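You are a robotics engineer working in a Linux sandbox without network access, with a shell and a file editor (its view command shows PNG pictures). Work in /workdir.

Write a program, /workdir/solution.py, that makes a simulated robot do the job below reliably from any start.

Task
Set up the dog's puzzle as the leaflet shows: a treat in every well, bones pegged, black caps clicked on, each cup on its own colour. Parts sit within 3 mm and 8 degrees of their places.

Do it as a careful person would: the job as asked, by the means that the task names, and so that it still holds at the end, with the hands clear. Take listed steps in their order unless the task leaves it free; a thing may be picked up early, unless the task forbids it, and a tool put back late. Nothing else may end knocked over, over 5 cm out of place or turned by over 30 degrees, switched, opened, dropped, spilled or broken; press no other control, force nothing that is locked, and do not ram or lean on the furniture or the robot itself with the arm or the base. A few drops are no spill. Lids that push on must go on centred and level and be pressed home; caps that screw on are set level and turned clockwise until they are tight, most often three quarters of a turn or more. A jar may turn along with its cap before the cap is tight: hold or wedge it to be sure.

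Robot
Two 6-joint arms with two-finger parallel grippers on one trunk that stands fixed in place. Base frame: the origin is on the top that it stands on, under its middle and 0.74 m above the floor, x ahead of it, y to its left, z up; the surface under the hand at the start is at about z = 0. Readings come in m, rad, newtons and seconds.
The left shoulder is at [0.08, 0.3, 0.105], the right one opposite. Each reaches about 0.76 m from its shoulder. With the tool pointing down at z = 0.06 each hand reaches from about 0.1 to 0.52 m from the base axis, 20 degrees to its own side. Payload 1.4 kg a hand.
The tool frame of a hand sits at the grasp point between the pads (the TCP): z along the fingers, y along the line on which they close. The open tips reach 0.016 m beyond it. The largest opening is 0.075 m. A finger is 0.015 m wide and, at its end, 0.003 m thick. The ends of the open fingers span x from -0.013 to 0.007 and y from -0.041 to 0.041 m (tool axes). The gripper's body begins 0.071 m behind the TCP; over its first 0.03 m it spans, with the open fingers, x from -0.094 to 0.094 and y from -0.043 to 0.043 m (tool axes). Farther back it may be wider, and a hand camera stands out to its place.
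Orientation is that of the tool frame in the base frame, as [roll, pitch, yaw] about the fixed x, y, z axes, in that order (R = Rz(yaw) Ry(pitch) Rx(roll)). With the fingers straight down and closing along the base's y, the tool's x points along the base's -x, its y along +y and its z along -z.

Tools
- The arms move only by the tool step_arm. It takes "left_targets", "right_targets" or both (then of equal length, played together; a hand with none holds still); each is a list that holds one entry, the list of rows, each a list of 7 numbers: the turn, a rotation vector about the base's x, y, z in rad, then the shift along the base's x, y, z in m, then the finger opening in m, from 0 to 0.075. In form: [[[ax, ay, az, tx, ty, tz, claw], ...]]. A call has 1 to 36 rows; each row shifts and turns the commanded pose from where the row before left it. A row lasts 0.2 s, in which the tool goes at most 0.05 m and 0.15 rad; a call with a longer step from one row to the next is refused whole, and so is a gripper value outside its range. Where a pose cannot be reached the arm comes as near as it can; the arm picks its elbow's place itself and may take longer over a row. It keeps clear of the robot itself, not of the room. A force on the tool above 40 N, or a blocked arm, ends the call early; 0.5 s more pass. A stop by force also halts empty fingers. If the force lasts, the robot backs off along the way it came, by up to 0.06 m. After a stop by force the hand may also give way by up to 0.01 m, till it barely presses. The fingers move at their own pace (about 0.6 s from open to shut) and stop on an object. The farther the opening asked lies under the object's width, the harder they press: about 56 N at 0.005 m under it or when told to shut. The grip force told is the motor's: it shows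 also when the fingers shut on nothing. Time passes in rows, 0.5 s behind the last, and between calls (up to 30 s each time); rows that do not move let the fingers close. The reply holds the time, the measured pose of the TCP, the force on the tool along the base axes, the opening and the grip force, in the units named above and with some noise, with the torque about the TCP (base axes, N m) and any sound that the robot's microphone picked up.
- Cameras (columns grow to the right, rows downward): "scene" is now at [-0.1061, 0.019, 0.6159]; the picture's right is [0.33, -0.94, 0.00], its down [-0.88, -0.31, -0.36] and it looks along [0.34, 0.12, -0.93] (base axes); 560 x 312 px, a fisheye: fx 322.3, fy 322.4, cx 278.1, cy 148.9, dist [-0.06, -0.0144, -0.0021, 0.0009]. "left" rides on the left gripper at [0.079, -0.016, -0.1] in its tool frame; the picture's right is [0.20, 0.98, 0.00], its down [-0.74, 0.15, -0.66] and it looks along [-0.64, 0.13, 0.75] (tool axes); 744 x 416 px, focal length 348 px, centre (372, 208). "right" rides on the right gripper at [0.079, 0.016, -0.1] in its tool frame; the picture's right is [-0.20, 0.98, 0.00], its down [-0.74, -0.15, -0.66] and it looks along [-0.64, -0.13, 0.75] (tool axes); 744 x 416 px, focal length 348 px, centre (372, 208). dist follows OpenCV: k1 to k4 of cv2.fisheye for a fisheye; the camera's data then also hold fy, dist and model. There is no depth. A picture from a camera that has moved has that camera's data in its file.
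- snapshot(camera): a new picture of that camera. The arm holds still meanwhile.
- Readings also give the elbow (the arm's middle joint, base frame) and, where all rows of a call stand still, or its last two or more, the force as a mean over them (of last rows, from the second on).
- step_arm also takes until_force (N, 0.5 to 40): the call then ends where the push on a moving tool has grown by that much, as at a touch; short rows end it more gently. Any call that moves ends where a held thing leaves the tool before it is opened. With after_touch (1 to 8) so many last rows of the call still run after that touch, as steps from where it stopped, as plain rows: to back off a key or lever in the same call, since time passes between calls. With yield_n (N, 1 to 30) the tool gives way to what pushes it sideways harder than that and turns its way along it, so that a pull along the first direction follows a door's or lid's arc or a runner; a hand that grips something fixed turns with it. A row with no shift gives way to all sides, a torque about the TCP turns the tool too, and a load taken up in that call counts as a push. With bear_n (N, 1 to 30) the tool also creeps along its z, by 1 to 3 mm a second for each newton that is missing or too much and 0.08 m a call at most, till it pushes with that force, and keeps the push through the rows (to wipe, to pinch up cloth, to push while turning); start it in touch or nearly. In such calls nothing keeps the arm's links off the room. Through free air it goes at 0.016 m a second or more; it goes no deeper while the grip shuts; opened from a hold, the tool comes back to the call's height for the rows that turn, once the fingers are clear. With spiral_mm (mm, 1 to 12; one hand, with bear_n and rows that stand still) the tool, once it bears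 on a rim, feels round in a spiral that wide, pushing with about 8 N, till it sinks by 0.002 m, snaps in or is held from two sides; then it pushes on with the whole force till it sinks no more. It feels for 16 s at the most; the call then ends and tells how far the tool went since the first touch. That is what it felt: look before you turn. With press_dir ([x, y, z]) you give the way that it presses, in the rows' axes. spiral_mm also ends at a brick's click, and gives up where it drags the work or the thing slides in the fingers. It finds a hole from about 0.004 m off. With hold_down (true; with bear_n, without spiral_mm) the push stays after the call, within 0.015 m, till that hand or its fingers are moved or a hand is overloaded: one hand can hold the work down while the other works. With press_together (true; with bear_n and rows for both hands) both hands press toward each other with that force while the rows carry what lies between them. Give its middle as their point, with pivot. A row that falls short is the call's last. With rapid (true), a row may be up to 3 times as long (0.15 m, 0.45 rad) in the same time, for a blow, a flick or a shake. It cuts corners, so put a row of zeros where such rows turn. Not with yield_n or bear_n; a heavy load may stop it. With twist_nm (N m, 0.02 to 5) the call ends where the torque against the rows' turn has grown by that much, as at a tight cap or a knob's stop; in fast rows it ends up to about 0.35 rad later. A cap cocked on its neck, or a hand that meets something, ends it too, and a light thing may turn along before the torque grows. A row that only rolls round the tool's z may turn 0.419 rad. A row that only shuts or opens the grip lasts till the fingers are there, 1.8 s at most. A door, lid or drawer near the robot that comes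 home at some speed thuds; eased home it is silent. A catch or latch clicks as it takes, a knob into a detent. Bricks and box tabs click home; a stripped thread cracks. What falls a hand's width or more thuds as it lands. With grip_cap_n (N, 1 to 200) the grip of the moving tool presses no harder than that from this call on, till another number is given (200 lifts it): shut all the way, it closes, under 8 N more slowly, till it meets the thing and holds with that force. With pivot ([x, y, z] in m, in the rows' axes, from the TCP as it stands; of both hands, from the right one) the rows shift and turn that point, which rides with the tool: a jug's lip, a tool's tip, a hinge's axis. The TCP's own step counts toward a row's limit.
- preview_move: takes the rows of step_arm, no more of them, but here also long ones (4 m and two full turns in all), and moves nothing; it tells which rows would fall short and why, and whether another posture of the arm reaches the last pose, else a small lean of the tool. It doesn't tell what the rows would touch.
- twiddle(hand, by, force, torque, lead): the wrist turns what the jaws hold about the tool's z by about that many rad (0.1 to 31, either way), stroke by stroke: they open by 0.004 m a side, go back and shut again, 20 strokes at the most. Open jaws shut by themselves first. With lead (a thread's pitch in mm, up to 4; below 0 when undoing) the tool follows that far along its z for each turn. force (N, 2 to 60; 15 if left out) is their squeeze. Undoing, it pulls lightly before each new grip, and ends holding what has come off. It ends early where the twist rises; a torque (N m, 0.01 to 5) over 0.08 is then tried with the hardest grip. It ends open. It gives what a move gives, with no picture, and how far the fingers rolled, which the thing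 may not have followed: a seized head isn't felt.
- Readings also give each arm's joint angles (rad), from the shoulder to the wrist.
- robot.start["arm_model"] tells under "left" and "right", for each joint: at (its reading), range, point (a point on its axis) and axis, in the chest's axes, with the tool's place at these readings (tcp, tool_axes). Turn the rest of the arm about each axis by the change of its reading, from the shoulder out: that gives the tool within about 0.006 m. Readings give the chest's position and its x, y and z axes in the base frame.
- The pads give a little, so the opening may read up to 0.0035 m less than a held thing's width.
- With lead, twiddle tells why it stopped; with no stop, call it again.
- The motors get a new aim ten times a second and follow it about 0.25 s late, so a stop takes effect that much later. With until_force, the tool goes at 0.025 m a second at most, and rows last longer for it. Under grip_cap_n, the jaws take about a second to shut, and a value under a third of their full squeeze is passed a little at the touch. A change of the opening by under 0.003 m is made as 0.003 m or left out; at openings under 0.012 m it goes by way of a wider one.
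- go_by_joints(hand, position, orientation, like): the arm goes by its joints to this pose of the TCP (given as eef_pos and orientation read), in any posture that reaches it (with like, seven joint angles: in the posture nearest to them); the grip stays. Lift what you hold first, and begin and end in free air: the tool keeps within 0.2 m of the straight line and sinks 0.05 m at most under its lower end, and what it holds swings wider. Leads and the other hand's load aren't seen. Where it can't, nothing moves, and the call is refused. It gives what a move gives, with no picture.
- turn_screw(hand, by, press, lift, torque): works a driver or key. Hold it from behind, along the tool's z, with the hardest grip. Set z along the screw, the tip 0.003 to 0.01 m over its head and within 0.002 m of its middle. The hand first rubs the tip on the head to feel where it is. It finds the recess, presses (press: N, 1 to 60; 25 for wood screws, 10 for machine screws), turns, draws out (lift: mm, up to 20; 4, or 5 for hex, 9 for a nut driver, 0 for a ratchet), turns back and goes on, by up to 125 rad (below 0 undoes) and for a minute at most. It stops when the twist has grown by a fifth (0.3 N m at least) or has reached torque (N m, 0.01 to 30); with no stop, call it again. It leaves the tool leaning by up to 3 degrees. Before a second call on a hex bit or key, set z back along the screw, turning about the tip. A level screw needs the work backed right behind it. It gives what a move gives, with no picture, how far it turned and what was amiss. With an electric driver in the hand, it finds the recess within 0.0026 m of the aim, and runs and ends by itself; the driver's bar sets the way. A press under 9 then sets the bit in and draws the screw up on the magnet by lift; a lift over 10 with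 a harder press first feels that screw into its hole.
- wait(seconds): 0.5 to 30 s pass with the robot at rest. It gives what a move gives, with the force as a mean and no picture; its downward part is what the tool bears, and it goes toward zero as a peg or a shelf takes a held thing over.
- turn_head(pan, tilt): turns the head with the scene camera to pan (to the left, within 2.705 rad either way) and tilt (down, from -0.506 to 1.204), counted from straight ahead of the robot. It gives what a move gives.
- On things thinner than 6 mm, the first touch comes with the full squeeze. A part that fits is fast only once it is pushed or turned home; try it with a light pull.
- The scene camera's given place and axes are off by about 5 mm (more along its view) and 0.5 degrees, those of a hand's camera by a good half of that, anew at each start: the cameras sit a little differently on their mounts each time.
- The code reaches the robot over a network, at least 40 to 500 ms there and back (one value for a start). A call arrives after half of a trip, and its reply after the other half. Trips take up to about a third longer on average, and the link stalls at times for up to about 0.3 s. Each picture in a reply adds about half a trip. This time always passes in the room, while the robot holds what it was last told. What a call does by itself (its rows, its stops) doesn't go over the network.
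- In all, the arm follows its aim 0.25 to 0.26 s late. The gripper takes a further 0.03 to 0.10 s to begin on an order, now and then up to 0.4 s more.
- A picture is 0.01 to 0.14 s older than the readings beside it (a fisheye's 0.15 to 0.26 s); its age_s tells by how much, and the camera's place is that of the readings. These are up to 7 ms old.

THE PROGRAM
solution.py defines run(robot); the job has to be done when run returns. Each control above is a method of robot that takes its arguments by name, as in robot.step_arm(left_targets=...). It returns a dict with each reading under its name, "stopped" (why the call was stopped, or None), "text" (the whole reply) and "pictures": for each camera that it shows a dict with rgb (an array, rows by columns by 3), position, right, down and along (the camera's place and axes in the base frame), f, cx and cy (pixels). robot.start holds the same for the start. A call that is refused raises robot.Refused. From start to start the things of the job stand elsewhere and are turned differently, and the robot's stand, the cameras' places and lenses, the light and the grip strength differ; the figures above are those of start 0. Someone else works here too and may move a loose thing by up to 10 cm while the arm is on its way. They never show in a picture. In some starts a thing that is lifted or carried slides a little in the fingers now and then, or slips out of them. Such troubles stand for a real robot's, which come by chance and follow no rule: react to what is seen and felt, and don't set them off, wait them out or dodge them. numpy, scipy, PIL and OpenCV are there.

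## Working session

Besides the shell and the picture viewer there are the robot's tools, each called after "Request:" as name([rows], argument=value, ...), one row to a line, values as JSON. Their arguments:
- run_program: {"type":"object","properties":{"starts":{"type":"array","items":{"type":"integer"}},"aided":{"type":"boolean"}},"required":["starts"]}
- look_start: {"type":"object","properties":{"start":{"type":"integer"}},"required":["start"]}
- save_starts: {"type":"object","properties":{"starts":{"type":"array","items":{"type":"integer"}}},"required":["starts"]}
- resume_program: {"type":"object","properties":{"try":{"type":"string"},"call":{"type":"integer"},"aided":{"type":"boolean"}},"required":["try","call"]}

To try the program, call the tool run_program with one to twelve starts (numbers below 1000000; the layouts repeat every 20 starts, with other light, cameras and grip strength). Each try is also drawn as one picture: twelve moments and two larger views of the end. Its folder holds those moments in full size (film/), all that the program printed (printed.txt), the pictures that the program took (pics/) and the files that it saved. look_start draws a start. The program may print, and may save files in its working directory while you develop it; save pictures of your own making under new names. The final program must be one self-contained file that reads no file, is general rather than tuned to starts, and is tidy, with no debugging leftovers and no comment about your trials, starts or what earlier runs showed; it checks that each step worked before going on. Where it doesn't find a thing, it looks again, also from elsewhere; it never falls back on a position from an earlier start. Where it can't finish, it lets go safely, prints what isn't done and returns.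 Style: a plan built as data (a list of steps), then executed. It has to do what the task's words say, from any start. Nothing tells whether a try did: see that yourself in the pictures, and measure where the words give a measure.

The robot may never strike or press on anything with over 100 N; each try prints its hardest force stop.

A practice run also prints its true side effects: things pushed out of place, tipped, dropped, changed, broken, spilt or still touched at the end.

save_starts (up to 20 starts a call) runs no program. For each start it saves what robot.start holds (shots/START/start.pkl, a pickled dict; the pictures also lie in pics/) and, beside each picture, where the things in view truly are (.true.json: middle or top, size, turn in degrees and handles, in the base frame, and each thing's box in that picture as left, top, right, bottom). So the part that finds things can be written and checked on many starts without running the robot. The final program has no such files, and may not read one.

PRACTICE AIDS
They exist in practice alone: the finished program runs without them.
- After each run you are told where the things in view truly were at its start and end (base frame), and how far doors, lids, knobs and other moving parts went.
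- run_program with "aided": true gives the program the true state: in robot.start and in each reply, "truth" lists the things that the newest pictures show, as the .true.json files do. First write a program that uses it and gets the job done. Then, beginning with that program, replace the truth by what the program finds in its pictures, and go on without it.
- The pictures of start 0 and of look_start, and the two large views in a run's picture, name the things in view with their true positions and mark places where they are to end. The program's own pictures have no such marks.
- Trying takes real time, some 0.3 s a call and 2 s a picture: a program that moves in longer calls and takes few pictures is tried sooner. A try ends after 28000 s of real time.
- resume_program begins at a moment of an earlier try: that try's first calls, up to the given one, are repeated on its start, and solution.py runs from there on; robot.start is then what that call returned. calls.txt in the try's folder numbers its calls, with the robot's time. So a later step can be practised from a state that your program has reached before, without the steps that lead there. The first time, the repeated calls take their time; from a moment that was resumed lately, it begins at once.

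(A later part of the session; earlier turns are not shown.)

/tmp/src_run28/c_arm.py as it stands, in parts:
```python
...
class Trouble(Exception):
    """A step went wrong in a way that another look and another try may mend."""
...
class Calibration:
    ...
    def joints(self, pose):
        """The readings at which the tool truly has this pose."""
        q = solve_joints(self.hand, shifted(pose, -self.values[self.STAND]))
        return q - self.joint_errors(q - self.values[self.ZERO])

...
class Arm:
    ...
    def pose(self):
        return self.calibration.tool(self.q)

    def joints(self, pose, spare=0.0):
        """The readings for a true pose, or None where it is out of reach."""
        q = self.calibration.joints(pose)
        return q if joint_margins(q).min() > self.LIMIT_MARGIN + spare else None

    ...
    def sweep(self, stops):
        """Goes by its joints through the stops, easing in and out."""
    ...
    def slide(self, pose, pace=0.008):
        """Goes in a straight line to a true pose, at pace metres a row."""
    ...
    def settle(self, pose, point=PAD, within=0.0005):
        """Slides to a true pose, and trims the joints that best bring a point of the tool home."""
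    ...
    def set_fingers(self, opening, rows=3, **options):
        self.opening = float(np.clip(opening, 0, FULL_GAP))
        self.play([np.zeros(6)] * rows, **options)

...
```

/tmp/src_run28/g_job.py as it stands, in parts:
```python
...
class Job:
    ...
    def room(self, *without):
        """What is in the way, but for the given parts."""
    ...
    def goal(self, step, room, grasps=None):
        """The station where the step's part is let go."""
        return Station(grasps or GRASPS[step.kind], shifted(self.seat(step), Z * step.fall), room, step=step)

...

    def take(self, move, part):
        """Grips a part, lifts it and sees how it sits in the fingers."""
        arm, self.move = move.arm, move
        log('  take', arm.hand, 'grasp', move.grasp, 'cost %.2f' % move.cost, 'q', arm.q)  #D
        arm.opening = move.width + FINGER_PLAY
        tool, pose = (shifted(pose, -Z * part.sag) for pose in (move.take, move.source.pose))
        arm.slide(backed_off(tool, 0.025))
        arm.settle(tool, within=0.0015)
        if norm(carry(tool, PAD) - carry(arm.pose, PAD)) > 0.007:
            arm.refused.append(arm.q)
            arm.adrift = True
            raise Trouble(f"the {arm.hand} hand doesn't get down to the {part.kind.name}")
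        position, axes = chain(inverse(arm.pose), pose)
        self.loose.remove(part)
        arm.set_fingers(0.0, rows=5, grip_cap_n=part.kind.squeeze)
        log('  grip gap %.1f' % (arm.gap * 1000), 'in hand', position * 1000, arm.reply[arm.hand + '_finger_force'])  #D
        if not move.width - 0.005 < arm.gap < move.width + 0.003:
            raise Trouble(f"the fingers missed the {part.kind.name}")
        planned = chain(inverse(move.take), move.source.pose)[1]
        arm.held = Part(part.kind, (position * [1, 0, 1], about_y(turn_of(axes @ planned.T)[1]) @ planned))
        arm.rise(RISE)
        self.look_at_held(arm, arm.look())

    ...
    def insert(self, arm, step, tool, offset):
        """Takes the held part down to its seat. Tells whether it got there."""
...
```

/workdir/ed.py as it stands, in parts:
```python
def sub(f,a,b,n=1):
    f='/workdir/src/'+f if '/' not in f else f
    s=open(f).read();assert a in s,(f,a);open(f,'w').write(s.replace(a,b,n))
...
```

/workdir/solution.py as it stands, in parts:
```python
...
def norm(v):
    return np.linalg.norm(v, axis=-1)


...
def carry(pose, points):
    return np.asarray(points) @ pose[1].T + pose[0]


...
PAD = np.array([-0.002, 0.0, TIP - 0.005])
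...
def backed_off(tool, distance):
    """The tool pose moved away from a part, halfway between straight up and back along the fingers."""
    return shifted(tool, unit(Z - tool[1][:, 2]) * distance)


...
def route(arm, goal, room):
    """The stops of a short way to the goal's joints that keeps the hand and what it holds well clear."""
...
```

```bash
cd /workdir; python3 - <<'EOF'
from ed import *
sub('g_job.py','''        arm.slide(backed_off(tool, 0.025))
        arm.settle(tool, within=0.0015)
        if norm(carry(tool, PAD) - carry(arm.pose, PAD)) > 0.007:
            arm.refused.append(arm.q)
            arm.adrift = True
            raise Trouble(f"the {arm.hand} hand doesn't get down to the {part.kind.name}")
        position, axes''','''        self.reach_for(arm, tool, part)
        position, axes''')
sub('g_job.py','''    def take(self, move, part):''','''    def reach_for(self, arm, tool, part):
        """Brings the fingers down to a part. If they are stopped, another part or another way is tried next."""
        with suppress(Trouble):
            arm.slide(backed_off(tool, 0.025))
            arm.settle(tool, within=0.0015)
        if arm.adrift or norm(carry(tool, PAD) - carry(arm.pose, PAD)) > 0.007:
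            arm.adrift = True
            arm.refused.append(arm.calibration.joints(tool))
            self.stuck.append(part)
            raise Trouble(f"the {arm.hand} hand doesn't get down to the {part.kind.name}")

    def take(self, move, part):''')
EOF
./build.sh; grep -n "adrift" src/*.py; sed -n 36,50p src/c_arm.py; cat > stress.py <<'EOF'
import sys;sys.path.insert(0,'/workdir')
import dev,core,numpy as np
def run(robot):
    rng=np.random.default_rng(int(abs(robot.start['left_eef_pos'][2])*1e6)+int(abs(robot.start['right_force'][0])*100));orig=core.Job.travel;core.MOST_TROUBLES=45
    def travel(self,arm,goal):
        if arm.held and self.move.goal.step and rng.random()<(.2 if arm.held.kind is core.TREAT else .4):
            q=arm.joints(goal) if isinstance(goal,tuple) else goal
            if q is not None:
                stops=np.array([arm.q,*core.route(arm,q,self.room())]);t=rng.uniform(.15,.85)*(len(stops)-1);i=int(t);mid=stops[i]+(t-i)*(stops[i+1]-stops[i])
                arm.sweep([*stops[1:i+1],mid]);name=arm.held.kind.name;at=np.int32(arm.pose[0]*1000);arm.held=None;arm.set_fingers(arm.gap+.014)
                raise core.Trouble(f'TEST DROP {name} {at}')
        orig(self,arm,goal)
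    core.Job.travel=travel
    dev.run(robot,LIMIT=2000)
EOF
cp stress.py solution.py
```

```text
src/c_arm.py:81:        self.adrift = False     # whether a push or a stop has left the aim unknown
src/c_arm.py:110:                self.adrift = True
src/c_arm.py:193:        self.adrift = True
src/c_arm.py:205:        if not self.adrift:
src/c_arm.py:219:        self.adrift = False
src/g_job.py:429:        if arm.adrift or norm(carry(tool, PAD) - carry(arm.pose, PAD)) > 0.007:
src/g_job.py:430:            arm.adrift = True
src/g_job.py:649:            if arm.adrift:

    def tool(self, q):
        return shifted(forward(self.hand, q + self.joint_errors(q)), self.values[self.STAND])

    def joints(self, pose):
        """The readings at which the tool truly has this pose."""
        q = solve_joints(self.hand, shifted(pose, -self.values[self.STAND]))
        return q - self.joint_errors(q - self.values[self.ZERO])

    def slopes(self, q):
        """How the camera's pose changes with each unknown."""
        by_joint = jacobian(self.hand, q, self.mount[0])
        by_mount = np.kron(np.eye(2), self.tool(q)[1])
        return np.hstack([by_joint, by_joint * gravity_torques(self.hand, q), by_mount, np.eye(6, 3)])
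```

Request:
run_program(starts=[342,344,346,347,350,353,357,358], aided=true)

```text
start 342: the program ran to its end; ended at 1222 s after 393 calls; force stops 0; side effects: none; picture: runs/031_start342/film.png
truly, at the start (base frame, m): marrow treat middle [0.217, 0.166, 0.018], turned 50.0 degrees; marrow treat middle [0.273, 0.27, 0.018], turned 30.0 degrees; marrow treat middle [0.085, 0.128, 0.009], turned 174.0 degrees; marrow treat middle [0.129, 0.092, 0.009], turned -11.0 degrees; marrow treat middle [0.362, 0.34, 0.018], turned 41.0 degrees; marrow treat middle [0.318, 0.256, 0.018], turned -63.0 degrees; marrow treat middle [0.308, 0.203, 0.018], turned 44.0 degrees; marrow treat middle [0.293, 0.144, 0.018], turned -90.0 degrees; green puzzle cup middle [0.419, 0.176, 0.03], turned 28.0 degrees; red puzzle cup middle [0.467, 0.359, 0.03], turned -20.0 degrees; yellow puzzle cup middle [0.473, -0.007, 0.03], turned -157.0 degrees; purple puzzle cup middle [0.376, 0.27, 0.03], turned -109.0 degrees; bone paddle middle [0.494, -0.313, 0.021], turned -17.0 degrees; lock peg middle [0.472, -0.227, 0.028], turned 64.0 degrees; bone paddle middle [0.37, -0.28, 0.021], turned -90.0 degrees; lock peg middle [0.313, -0.388, 0.028], turned 89.0 degrees
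truly, at the end (base frame, m): green puzzle cup middle [0.419, 0.176, 0.03], turned 28.0 degrees; red puzzle cup middle [0.467, 0.359, 0.03], turned -20.0 degrees; yellow puzzle cup middle [0.473, -0.007, 0.03], turned -157.0 degrees; purple puzzle cup middle [0.376, 0.27, 0.03], turned -109.0 degrees; bone paddle middle [0.348, -0.098, 0.051], turned -90.0 degrees; lock peg middle [0.472, -0.227, 0.028], turned 64.0 degrees; bone paddle middle [0.348, 0.038, 0.051], turned -90.0 degrees; lock peg middle [0.313, -0.388, 0.028], turned 89.0 degrees; black post cap middle [0.265, -0.06, 0.056], turned -179.0 degrees; black post cap middle [0.358, 0.038, 0.073], turned 82.0 degrees; address label middle [0.185, 0.73, 0.075], turned -90.0 degrees; label feeder middle [0.211, 0.73, 0.038], turned -90.0 degrees; yellow t-shirt middle [0.431, 0.518, 0.032], its own corners (two of the hem, then the upper outer ends) [[0.435, 0.439, 0.001], [0.427, 0.511, 0.001], [0.529, 0.567, 0.001], [0.354, 0.463, 0.001]], the middle of its top edge [0.453, 0.602, 0.005], 20% lying open; red tape gun middle [0.119, 0.877, 0.029], turned 5.0 degrees
truly, parts that move: brown carton right bottom flap turns from 90 (shut) to 0 (open) degrees: -0 at the start, -0 to -0 on the way, -0 at the end
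treat 2: TEST DROP treat [205  70 112]
cap 1: TEST DROP cap [261 -65 197]
cap 2: the cap is not where it was seen
dev time limit
calls 393 cpu 144 MB 257

start 344: the program ran to its end; ended at 1248 s after 360 calls; force stops 0; side effects: none; picture: runs/031_start344/film.png
truly, at the start (base frame, m): marrow treat middle [0.162, 0.194, 0.009], turned -17.0 degrees; marrow treat middle [0.24, 0.38, 0.018], turned 150.0 degrees; marrow treat middle [0.23, 0.32, 0.018], turned 101.0 degrees; marrow treat middle [0.25, 0.261, 0.018], turned 64.0 degrees; marrow treat middle [0.324, 0.385, 0.018], turned -73.0 degrees; marrow treat middle [0.4, 0.283, 0.018], turned -178.0 degrees; marrow treat middle [0.298, 0.255, 0.018], turned -90.0 degrees; marrow treat middle [0.345, 0.283, 0.018], turned 130.0 degrees; green puzzle cup middle [0.464, 0.073, 0.03], turned 139.0 degrees; red puzzle cup middle [0.425, 0.397, 0.03], turned 151.0 degrees; yellow puzzle cup middle [0.344, 0.218, 0.03], turned 88.0 degrees; purple puzzle cup middle [0.519, 0.305, 0.026], turned 116.0 degrees; bone paddle middle [0.455, -0.23, 0.021], turned -90.0 degrees; lock peg middle [0.493, -0.058, 0.028], turned -71.0 degrees; bone paddle middle [0.37, -0.23, 0.021], turned -90.0 degrees; lock peg middle [0.297, -0.311, 0.028], turned -90.0 degrees
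truly, at the end (base frame, m): marrow treat middle [0.359, -0.011, 0.027], turned 50.0 degrees; green puzzle cup middle [0.464, 0.073, 0.03], turned 139.0 degrees; purple puzzle cup middle [0.519, 0.305, 0.026], turned 116.0 degrees; bone paddle middle [0.449, -0.095, 0.021], turned -90.0 degrees; lock peg middle [0.493, -0.058, 0.028], turned -71.0 degrees; bone paddle middle [0.416, -0.126, 0.04], turned -93.0 degrees; lock peg middle [0.297, -0.311, 0.028], turned -90.0 degrees; black post cap middle [0.149, -0.187, 0.009], turned 157.0 degrees; black post cap middle [0.231, -0.329, 0.018], turned -3.0 degrees; dog puzzle base middle [0.306, 0.02, 0.042], turned -90.0 degrees; puzzle parts board middle [0.34, 0.02, 0.013], turned -90.0 degrees
treat 3: the treat is not where it was seen
treat 3: TEST DROP treat [262 302 114]
treat 5: TEST DROP treat [292 261  98]
treat 5: TEST DROP treat [292 260 101]
bone 1: TEST DROP bone [452 -99 112]
bone 1: TEST DROP bone [ 404 -138  114]
bone 1: the bone is not where it was seen
bone 1: the bone is not where it was seen
dev time limit
calls 360 cpu 141 MB 210

start 346: the program ran to its end; ended at 1161 s after 358 calls; force stops 0; side effects: none; picture: runs/031_start346/film.png
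truly, at the start (base frame, m): marrow treat middle [0.239, 0.615, 0.018], turned -90.0 degrees; marrow treat middle [0.231, 0.448, 0.018], turned -90.0 degrees; marrow treat middle [0.383, 0.681, 0.011], turned -173.0 degrees; marrow treat middle [0.446, 0.679, 0.011], turned 0.0 degrees; marrow treat middle [0.319, 0.515, 0.018], turned 156.0 degrees; marrow treat middle [0.293, 0.444, 0.018], turned -90.0 degrees; green puzzle cup middle [0.442, 0.422, 0.03], turned 113.0 degrees; red puzzle cup middle [0.41, 0.552, 0.03], turned 158.0 degrees; yellow puzzle cup middle [0.455, 0.283, 0.03], turned 52.0 degrees; purple puzzle cup middle [0.487, 0.585, 0.03], turned -114.0 degrees; bone paddle middle [0.392, 0.034, 0.021], turned 4.0 degrees; lock peg middle [0.437, 0.139, 0.028], turned 174.0 degrees; bone paddle middle [0.344, -0.089, 0.021], turned 80.0 degrees; lock peg middle [0.284, 0.08, 0.028], turned 65.0 degrees; black post cap middle [0.118, 0.104, 0.009], turned 102.0 degrees; black post cap middle [0.087, 0.046, 0.009], turned -178.0 degrees
truly, at the end (base frame, m): green puzzle cup middle [0.442, 0.422, 0.03], turned 113.0 degrees; red puzzle cup middle [0.41, 0.552, 0.03], turned 158.0 degrees; yellow puzzle cup middle [0.455, 0.283, 0.03], turned 52.0 degrees; purple puzzle cup middle [0.487, 0.585, 0.03], turned -114.0 degrees; bone paddle middle [0.348, 0.338, 0.051], turned -90.0 degrees; lock peg middle [0.437, 0.139, 0.028], turned 174.0 degrees; bone paddle middle [0.341, 0.201, 0.072], turned -87.0 degrees; lock peg middle [0.284, 0.08, 0.028], turned 65.0 degrees; black post cap middle [0.118, 0.104, 0.009], turned 102.0 degrees; black post cap middle [0.087, 0.046, 0.009], turned -178.0 degrees; dog puzzle base middle [0.306, 0.27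, 0.042], turned -90.0 degrees; puzzle parts board middle [0.34, 0.27, 0.013], turned -90.0 degrees
treat 4: TEST DROP treat [346 445  97]
bone 1: the left arm stopped: stopped in row 7 (left hand): the held thing left the tool; the commanded pose is now the measured one
bone 2: TEST DROP bone [356 198 160]
bone 2: the bone is not where it was seen
dev time limit
calls 358 cpu 141 MB 217

start 347: the program ran to its end; ended at 1210 s after 424 calls; force stops 0; side effects: puzzle peg0 is still touched; picture: runs/031_start347/film.png
truly, at the start (base frame, m): marrow treat middle [0.262, 0.371, 0.013], turned 46.0 degrees; marrow treat middle [0.115, 0.108, 0.009], turned 61.0 degrees; marrow treat middle [0.236, 0.236, 0.018], turned 31.0 degrees; marrow treat middle [0.199, 0.142, 0.018], turned -15.0 degrees; marrow treat middle [0.331, 0.357, 0.018], turned -64.0 degrees; marrow treat middle [0.39, 0.318, 0.018], turned -64.0 degrees; marrow treat middle [0.364, 0.252, 0.018], turned -55.0 degrees; marrow treat middle [0.499, 0.253, 0.018], turned -175.0 degrees; green puzzle cup middle [0.492, 0.134, 0.03], turned 2.0 degrees; red puzzle cup middle [0.478, 0.338, 0.03], turned -99.0 degrees; yellow puzzle cup middle [0.408, 0.188, 0.03], turned 75.0 degrees; purple puzzle cup middle [0.388, 0.383, 0.025], turned -95.0 degrees; bone paddle middle [0.481, -0.333, 0.021], turned -144.0 degrees; lock peg middle [0.452, 0.029, 0.028], turned -161.0 degrees; bone paddle middle [0.307, -0.37, 0.021], turned -1.0 degrees; lock peg middle [0.319, -0.277, 0.028], turned -41.0 degrees
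truly, at the end (base frame, m): marrow treat middle [0.254, 0.004, 0.027], turned -101.0 degrees; marrow treat middle [0.359, -0.134, 0.027], turned -28.0 degrees; marrow treat middle [0.255, 0.071, 0.027], turned -25.0 degrees; marrow treat middle [0.359, 0.001, 0.027], turned -99.0 degrees; marrow treat middle [0.358, 0.076, 0.027], turned -136.0 degrees; marrow treat middle [0.255, -0.065, 0.027], turned 99.0 degrees; green puzzle cup middle [0.492, 0.134, 0.03], turned 2.0 degrees; red puzzle cup middle [0.478, 0.338, 0.03], turned -99.0 degrees; yellow puzzle cup middle [0.408, 0.188, 0.03], turned 75.0 degrees; purple puzzle cup middle [0.388, 0.383, 0.025], turned -95.0 degrees; bone paddle middle [0.348, -0.098, 0.051], turned -90.0 degrees; lock peg middle [0.325, -0.099, 0.071], turned 177.0 degrees; bone paddle middle [0.347, 0.038, 0.051], turned -88.0 degrees; lock peg middle [0.326, 0.038, 0.046], turned -41.0 degrees; black post cap middle [0.358, -0.098, 0.073], turned -100.0 degrees; black post cap middle [0.358, 0.038, 0.073], turned 76.0 degrees
treat 2: TEST DROP treat [360 -66  96]
treat 5: TEST DROP treat [295 -32 146]
dev time limit
calls 424 cpu 122 MB 210

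start 350: the program ran to its end; ended at 1223 s after 383 calls; force stops 0; side effects: none; picture: runs/031_start350/film.png
truly, at the start (base frame, m): marrow treat middle [0.169, -0.024, 0.013], turned -7.0 degrees; marrow treat middle [0.159, -0.089, 0.011], turned 94.0 degrees; marrow treat middle [0.259, 0.158, 0.018], turned 21.0 degrees; marrow treat middle [0.262, 0.036, 0.018], turned 174.0 degrees; marrow treat middle [0.302, 0.158, 0.018], turned -127.0 degrees; marrow treat middle [0.387, 0.114, 0.018], turned -104.0 degrees; marrow treat middle [0.298, 0.005, 0.018], turned -90.0 degrees; marrow treat middle [0.293, -0.056, 0.018], turned -90.0 degrees; green puzzle cup middle [0.45, -0.069, 0.03], turned -91.0 degrees; red puzzle cup middle [0.324, 0.058, 0.03], turned 89.0 degrees; yellow puzzle cup middle [0.353, -0.042, 0.03], turned 111.0 degrees; purple puzzle cup middle [0.419, 0.045, 0.03], turned -40.0 degrees; bone paddle middle [0.455, -0.48, 0.021], turned -90.0 degrees; lock peg middle [0.437, -0.35, 0.028], turned -43.0 degrees; bone paddle middle [0.37, -0.48, 0.021], turned -90.0 degrees; black post cap middle [0.093, -0.461, 0.009], turned -156.0 degrees
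truly, at the end (base frame, m): marrow treat middle [0.252, -0.333, 0.027], turned -74.0 degrees; marrow treat middle [0.359, -0.125, 0.027], turned -165.0 degrees; marrow treat middle [0.253, -0.13, 0.027], turned -32.0 degrees; green puzzle cup middle [0.45, -0.069, 0.03], turned -91.0 degrees; red puzzle cup middle [0.324, 0.058, 0.03], turned 89.0 degrees; yellow puzzle cup middle [0.353, -0.042, 0.03], turned 111.0 degrees; purple puzzle cup middle [0.419, 0.045, 0.03], turned -40.0 degrees; bone paddle middle [0.348, -0.298, 0.051], turned -89.0 degrees; lock peg middle [0.514, -0.382, 0.009], turned -9.0 degrees; bone paddle middle [0.348, -0.162, 0.051], turned -90.0 degrees; lock peg middle [0.352, -0.584, 0.028], turned 57.0 degrees; black post cap middle [0.253, -0.419, 0.018], turned -22.0 degrees; black post cap middle [0.093, -0.461, 0.009], turned -156.0 degrees; dog puzzle base middle [0.306, -0.23, 0.042], turned -90.0 degrees; puzzle parts board middle [0.34, -0.23, 0.013], turned -90.0 degrees; puzzle leaflet middle [0.624, -0.281, 0.133], turned -90.0 degrees
treat 1: TEST DROP treat [ 392 -332  139]
treat 1: TEST DROP treat [ 359 -322  123]
treat 2: TEST DROP treat [ 400 -245  231]
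treat 7: the right arm stopped: stopped in row 10 (right hand): the held thing left the tool; the commanded pose is now the measured one
treat 8: the treat is not where it was seen
bone 2: TEST DROP bone [ 382 -322  154]
dev time limit
calls 383 cpu 137 MB 243

start 353: the program ran to its end; ended at 1155 s after 345 calls; force stops 0; side effects: none; picture: runs/031_start353/film.png
truly, at the start (base frame, m): marrow treat middle [0.183, 0.131, 0.011], turned -2.0 degrees; marrow treat middle [0.16, -0.114, 0.018], turned 168.0 degrees; marrow treat middle [0.218, 0.066, 0.018], turned 42.0 degrees; marrow treat middle [0.077, -0.124, 0.009], turned 88.0 degrees; marrow treat middle [0.467, -0.035, 0.011], turned 89.0 degrees; marrow treat middle [0.3, -0.055, 0.018], turned -75.0 degrees; marrow treat middle [0.248, -0.075, 0.018], turned -33.0 degrees; marrow treat middle [0.35, -0.056, 0.018], turned -148.0 degrees; green puzzle cup middle [0.421, -0.165, 0.03], turned 113.0 degrees; red puzzle cup middle [0.448, 0.077, 0.03], turned -26.0 degrees; yellow puzzle cup middle [0.398, -0.335, 0.03], turned 49.0 degrees; purple puzzle cup middle [0.349, 0.079, 0.03], turned 13.0 degrees; bone paddle middle [0.436, -0.621, 0.021], turned -86.0 degrees; lock peg middle [0.389, -0.273, 0.028], turned 166.0 degrees; bone paddle middle [0.32, -0.53, 0.021], turned -90.0 degrees; lock peg middle [0.253, -0.572, 0.028], turned -115.0 degrees
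truly, at the end (base frame, m): marrow treat middle [0.204, -0.177, 0.027], turned 29.0 degrees; marrow treat middle [0.204, -0.248, 0.027], turned 144.0 degrees; green puzzle cup middle [0.421, -0.165, 0.03], turned 113.0 degrees; red puzzle cup middle [0.448, 0.077, 0.03], turned -26.0 degrees; yellow puzzle cup middle [0.399, -0.335, 0.03], turned 49.0 degrees; purple puzzle cup middle [0.349, 0.079, 0.03], turned 12.0 degrees; bone paddle middle [0.359, -0.344, 0.041], turned -90.0 degrees; lock peg middle [0.389, -0.273, 0.028], turned 166.0 degrees; bone paddle middle [0.298, -0.212, 0.051], turned -90.0 degrees; lock peg middle [0.253, -0.572, 0.028], turned -116.0 degrees; yellow t-shirt middle [0.381, 0.268, 0.032], its own corners (two of the hem, then the upper outer ends) [[0.385, 0.189, 0.001], [0.377, 0.261, 0.001], [0.479, 0.317, 0.001], [0.304, 0.213, 0.001]], the middle of its top edge [0.403, 0.352, 0.005], 20% lying open; puzzle leaflet middle [0.575, -0.28, 0.133], turned -90.0 degrees
truly, parts that move: brown carton back bottom flap turns from 90 (shut) to 0 (open) degrees: 0 at the start, 0 to 0 on the way, 0 at the end; brown carton right bottom flap turns from 90 (shut) to 0 (open) degrees: -0 at the start, -0 to -0 on the way, -0 at the end; brown carton back top flap turns from 90 (shut) to 0 (open) degrees: 0 at the start, 0 to 0 on the way, 0 at the end; brown carton front bottom flap turns from 90 (shut) to 0 (open) degrees: 0 at the start, 0 to 0 on the way, 0 at the end
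treat 8: the treat is not where it was seen
bone 2: no arm can move the bone
bone 2: the bone is not where it was seen
bone 2: TEST DROP bone [ 343 -346  155]
dev time limit
calls 345 cpu 150 MB 274

start 357: the program ran to its end; ended at 1324 s after 383 calls; force stops 0; side effects: none; picture: runs/031_start357/film.png
truly, at the start (base frame, m): marrow treat middle [0.189, 0.201, 0.018], turned -94.0 degrees; marrow treat middle [0.182, 0.262, 0.018], turned -138.0 degrees; marrow treat middle [0.088, 0.162, 0.009], turned -51.0 degrees; marrow treat middle [0.318, 0.323, 0.018], turned -72.0 degrees; marrow treat middle [0.231, 0.29, 0.018], turned 90.0 degrees; marrow treat middle [0.329, 0.389, 0.018], turned -95.0 degrees; marrow treat middle [0.305, 0.276, 0.018], turned 34.0 degrees; green puzzle cup middle [0.435, 0.146, 0.03], turned 54.0 degrees; yellow puzzle cup middle [0.325, 0.22, 0.03], turned -90.0 degrees; purple puzzle cup middle [0.41, 0.408, 0.03], turned -105.0 degrees; bone paddle middle [0.405, -0.23, 0.021], turned -90.0 degrees; lock peg middle [0.405, 0.077, 0.028], turned 54.0 degrees; bone paddle middle [0.304, -0.23, 0.021], turned -99.0 degrees; lock peg middle [0.333, -0.34, 0.028], turned -88.0 degrees; black post cap middle [0.134, -0.163, 0.018], turned 83.0 degrees; black post cap middle [0.199, -0.323, 0.018], turned -105.0 degrees
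truly, at the end (base frame, m): marrow treat middle [0.205, -0.013, 0.027], turned -149.0 degrees; marrow treat middle [0.308, -0.083, 0.027], turned 46.0 degrees; marrow treat middle [0.309, -0.013, 0.027], turned -171.0 degrees; marrow treat middle [0.308, 0.052, 0.027], turned 21.0 degrees; marrow treat middle [0.308, 0.126, 0.047], turned 76.0 degrees; marrow treat middle [0.206, -0.083, 0.027], turned 19.0 degrees; green puzzle cup middle [0.435, 0.146, 0.03], turned 54.0 degrees; red puzzle cup middle [0.259, 0.432, 0.025], turned 23.0 degrees; yellow puzzle cup middle [0.325, 0.22, 0.03], turned -90.0 degrees; purple puzzle cup middle [0.41, 0.408, 0.03], turned -104.0 degrees; bone paddle middle [0.405, -0.23, 0.021], turned -90.0 degrees; lock peg middle [0.405, 0.077, 0.028], turned 54.0 degrees; bone paddle middle [0.304, -0.23, 0.021], turned -99.0 degrees; lock peg middle [0.333, -0.34, 0.028], turned -88.0 degrees; black post cap middle [0.134, -0.163, 0.018], turned 83.0 degrees; black post cap middle [0.199, -0.323, 0.018], turned -105.0 degrees
treat 8: TEST DROP treat [274 130 180]
treat 8: no treat is to be seen
dev time limit
calls 383 cpu 157 MB 304

start 358: the program ran to its end; ended at 1195 s after 356 calls; force stops 0; side effects: none; picture: runs/031_start358/film.png
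truly, at the start (base frame, m): marrow treat middle [0.25, 0.336, 0.018], turned -34.0 degrees; marrow treat middle [0.022, 0.128, 0.009], turned -18.0 degrees; marrow treat middle [0.183, 0.264, 0.018], turned 108.0 degrees; marrow treat middle [0.515, 0.31, 0.011], turned 91.0 degrees; marrow treat middle [0.451, 0.293, 0.018], turned -105.0 degrees; marrow treat middle [0.311, 0.352, 0.018], turned -94.0 degrees; marrow treat middle [0.467, 0.362, 0.018], turned 15.0 degrees; green puzzle cup middle [0.458, 0.207, 0.03], turned 47.0 degrees; red puzzle cup middle [0.452, 0.423, 0.03], turned 64.0 degrees; yellow puzzle cup middle [0.327, 0.259, 0.03], turned 133.0 degrees; purple puzzle cup middle [0.353, 0.453, 0.03], turned 64.0 degrees; bone paddle middle [0.455, -0.18, 0.021], turned -90.0 degrees; lock peg middle [0.448, 0.038, 0.028], turned 164.0 degrees; bone paddle middle [0.37, -0.18, 0.021], turned -90.0 degrees; lock peg middle [0.296, -0.242, 0.028], turned -134.0 degrees; black post cap middle [0.068, -0.079, 0.009], turned -26.0 degrees
truly, at the end (base frame, m): marrow treat middle [0.358, 0.175, 0.027], turned -58.0 degrees; marrow treat middle [0.358, -0.034, 0.04], turned 107.0 degrees; marrow treat middle [0.255, 0.036, 0.027], turned -10.0 degrees; marrow treat middle [0.36, 0.037, 0.027], turned -66.0 degrees; marrow treat middle [0.254, 0.104, 0.027], turned -118.0 degrees; marrow treat middle [0.357, 0.102, 0.027], turned -147.0 degrees; marrow treat middle [0.326, 0.043, 0.05], turned 36.0 degrees; green puzzle cup middle [0.458, 0.207, 0.03], turned 47.0 degrees; red puzzle cup middle [0.452, 0.423, 0.03], turned 64.0 degrees; yellow puzzle cup middle [0.327, 0.259, 0.03], turned 133.0 degrees; purple puzzle cup middle [0.353, 0.453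, 0.03], turned 64.0 degrees; bone paddle middle [0.455, -0.18, 0.021], turned -90.0 degrees; lock peg middle [0.448, 0.038, 0.028], turned 164.0 degrees; bone paddle middle [0.37, -0.18, 0.021], turned -90.0 degrees; lock peg middle [0.296, -0.242, 0.028], turned -134.0 degrees; black post cap middle [0.068, -0.079, 0.009], turned -26.0 degrees
treat 1: TEST DROP treat [359 -38 108]
treat 2: TEST DROP treat [374  68 123]
treat 2: TEST DROP treat [334  66 128]
treat 7: TEST DROP treat [292  79 147]
treat 8: the fingers missed the treat
treat 8: the looks at the treat don't agree
dev time limit
calls 356 cpu 154 MB 227
```

```bash
cd /workdir; cp /tmp/tidy_run28.py solution.py; wc -l solution.py core.py src/*; ls; cat lg.sh; cat build.sh
```

```text
  2436 solution.py
  2485 core.py
   196 src/a_geometry.py
   368 src/b_vision.py
   146 src/bb_shapes.py
   242 src/c_arm.py
   467 src/d_survey.py
    96 src/e_room.py
   269 src/f_moves.py
   701 src/g_job.py
  7406 total
X.pkl
__pycache__
bd.py
bfit.py
build.sh
bund.py
cam.py
ck.py
core.py
cp.py
cp2.py
cr.py
cr2.py
crop.py
dev.py
dim2.py
dims.py
ds.py
ed.py
err.py
err2.py
ev.py
ev2.py
ev3.py
ffit.py
final.py
g1.py
harness.py
hb.py
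hc.py
hs.py
hv.py
ins.py
jd.py
k0.py
k1.py
kin.py
kv.py
kv2.py
kv3.py
lay.py
lay2.py
lg.sh
lk.py
mont.py
nb.py
pics
pm.py
pr.py
pr2.py
pre.py
rm.py
rp.py
runs
selfm.py
shots
show.py
sl.py
solution.py
src
start0
stress.py
stub.py
surv.py
surv2.py
sv.py
sv2.py
t.py
t10.py
t11.py
t12.py
t13.py
t14.py
t15.py
t16.py
t17.py
t18.py
t19.py
t2.py
t20.py
t21.py
t22.py
t23.py
t24.py
t25.py
t26.py
t27.py
t28.py
t29.py
t3.py
t30.py
t31.py
t32.py
t33.py
t34.py
t35.py
t36.py
t37.py
t38.py
t39.py
t4.py
t40.py
t41.py
t42.py
t43.py
t44.py
t45.py
t46.py
t47.py
t48.py
t49.py
t5.py
t50.py
t6.py
t7.py
t8.py
t9.py
tab.py
tidy.py
tm.py
v
wells.py
wr.py
x_close.py
x_full.py
x_gather.py
x_probe.py
x_survey.py
#!/bin/bash
# lg.sh RUN [from [to]]
awk -v a=${2:-0} -v b=${3:-99999} '{n=$1;gsub(/[\[\]]/,"",n); if(n+0>=a && n+0<=b) print}' runs/$1/log.txt | grep -v "${X:-settle\|options\|calib\|direct\|  held\|  board\|resync\|  well}" | cut -c1-${W:-170}
#!/bin/bash
cd /workdir; cat $(LC_ALL=C ls src/*.py) > core.py
```

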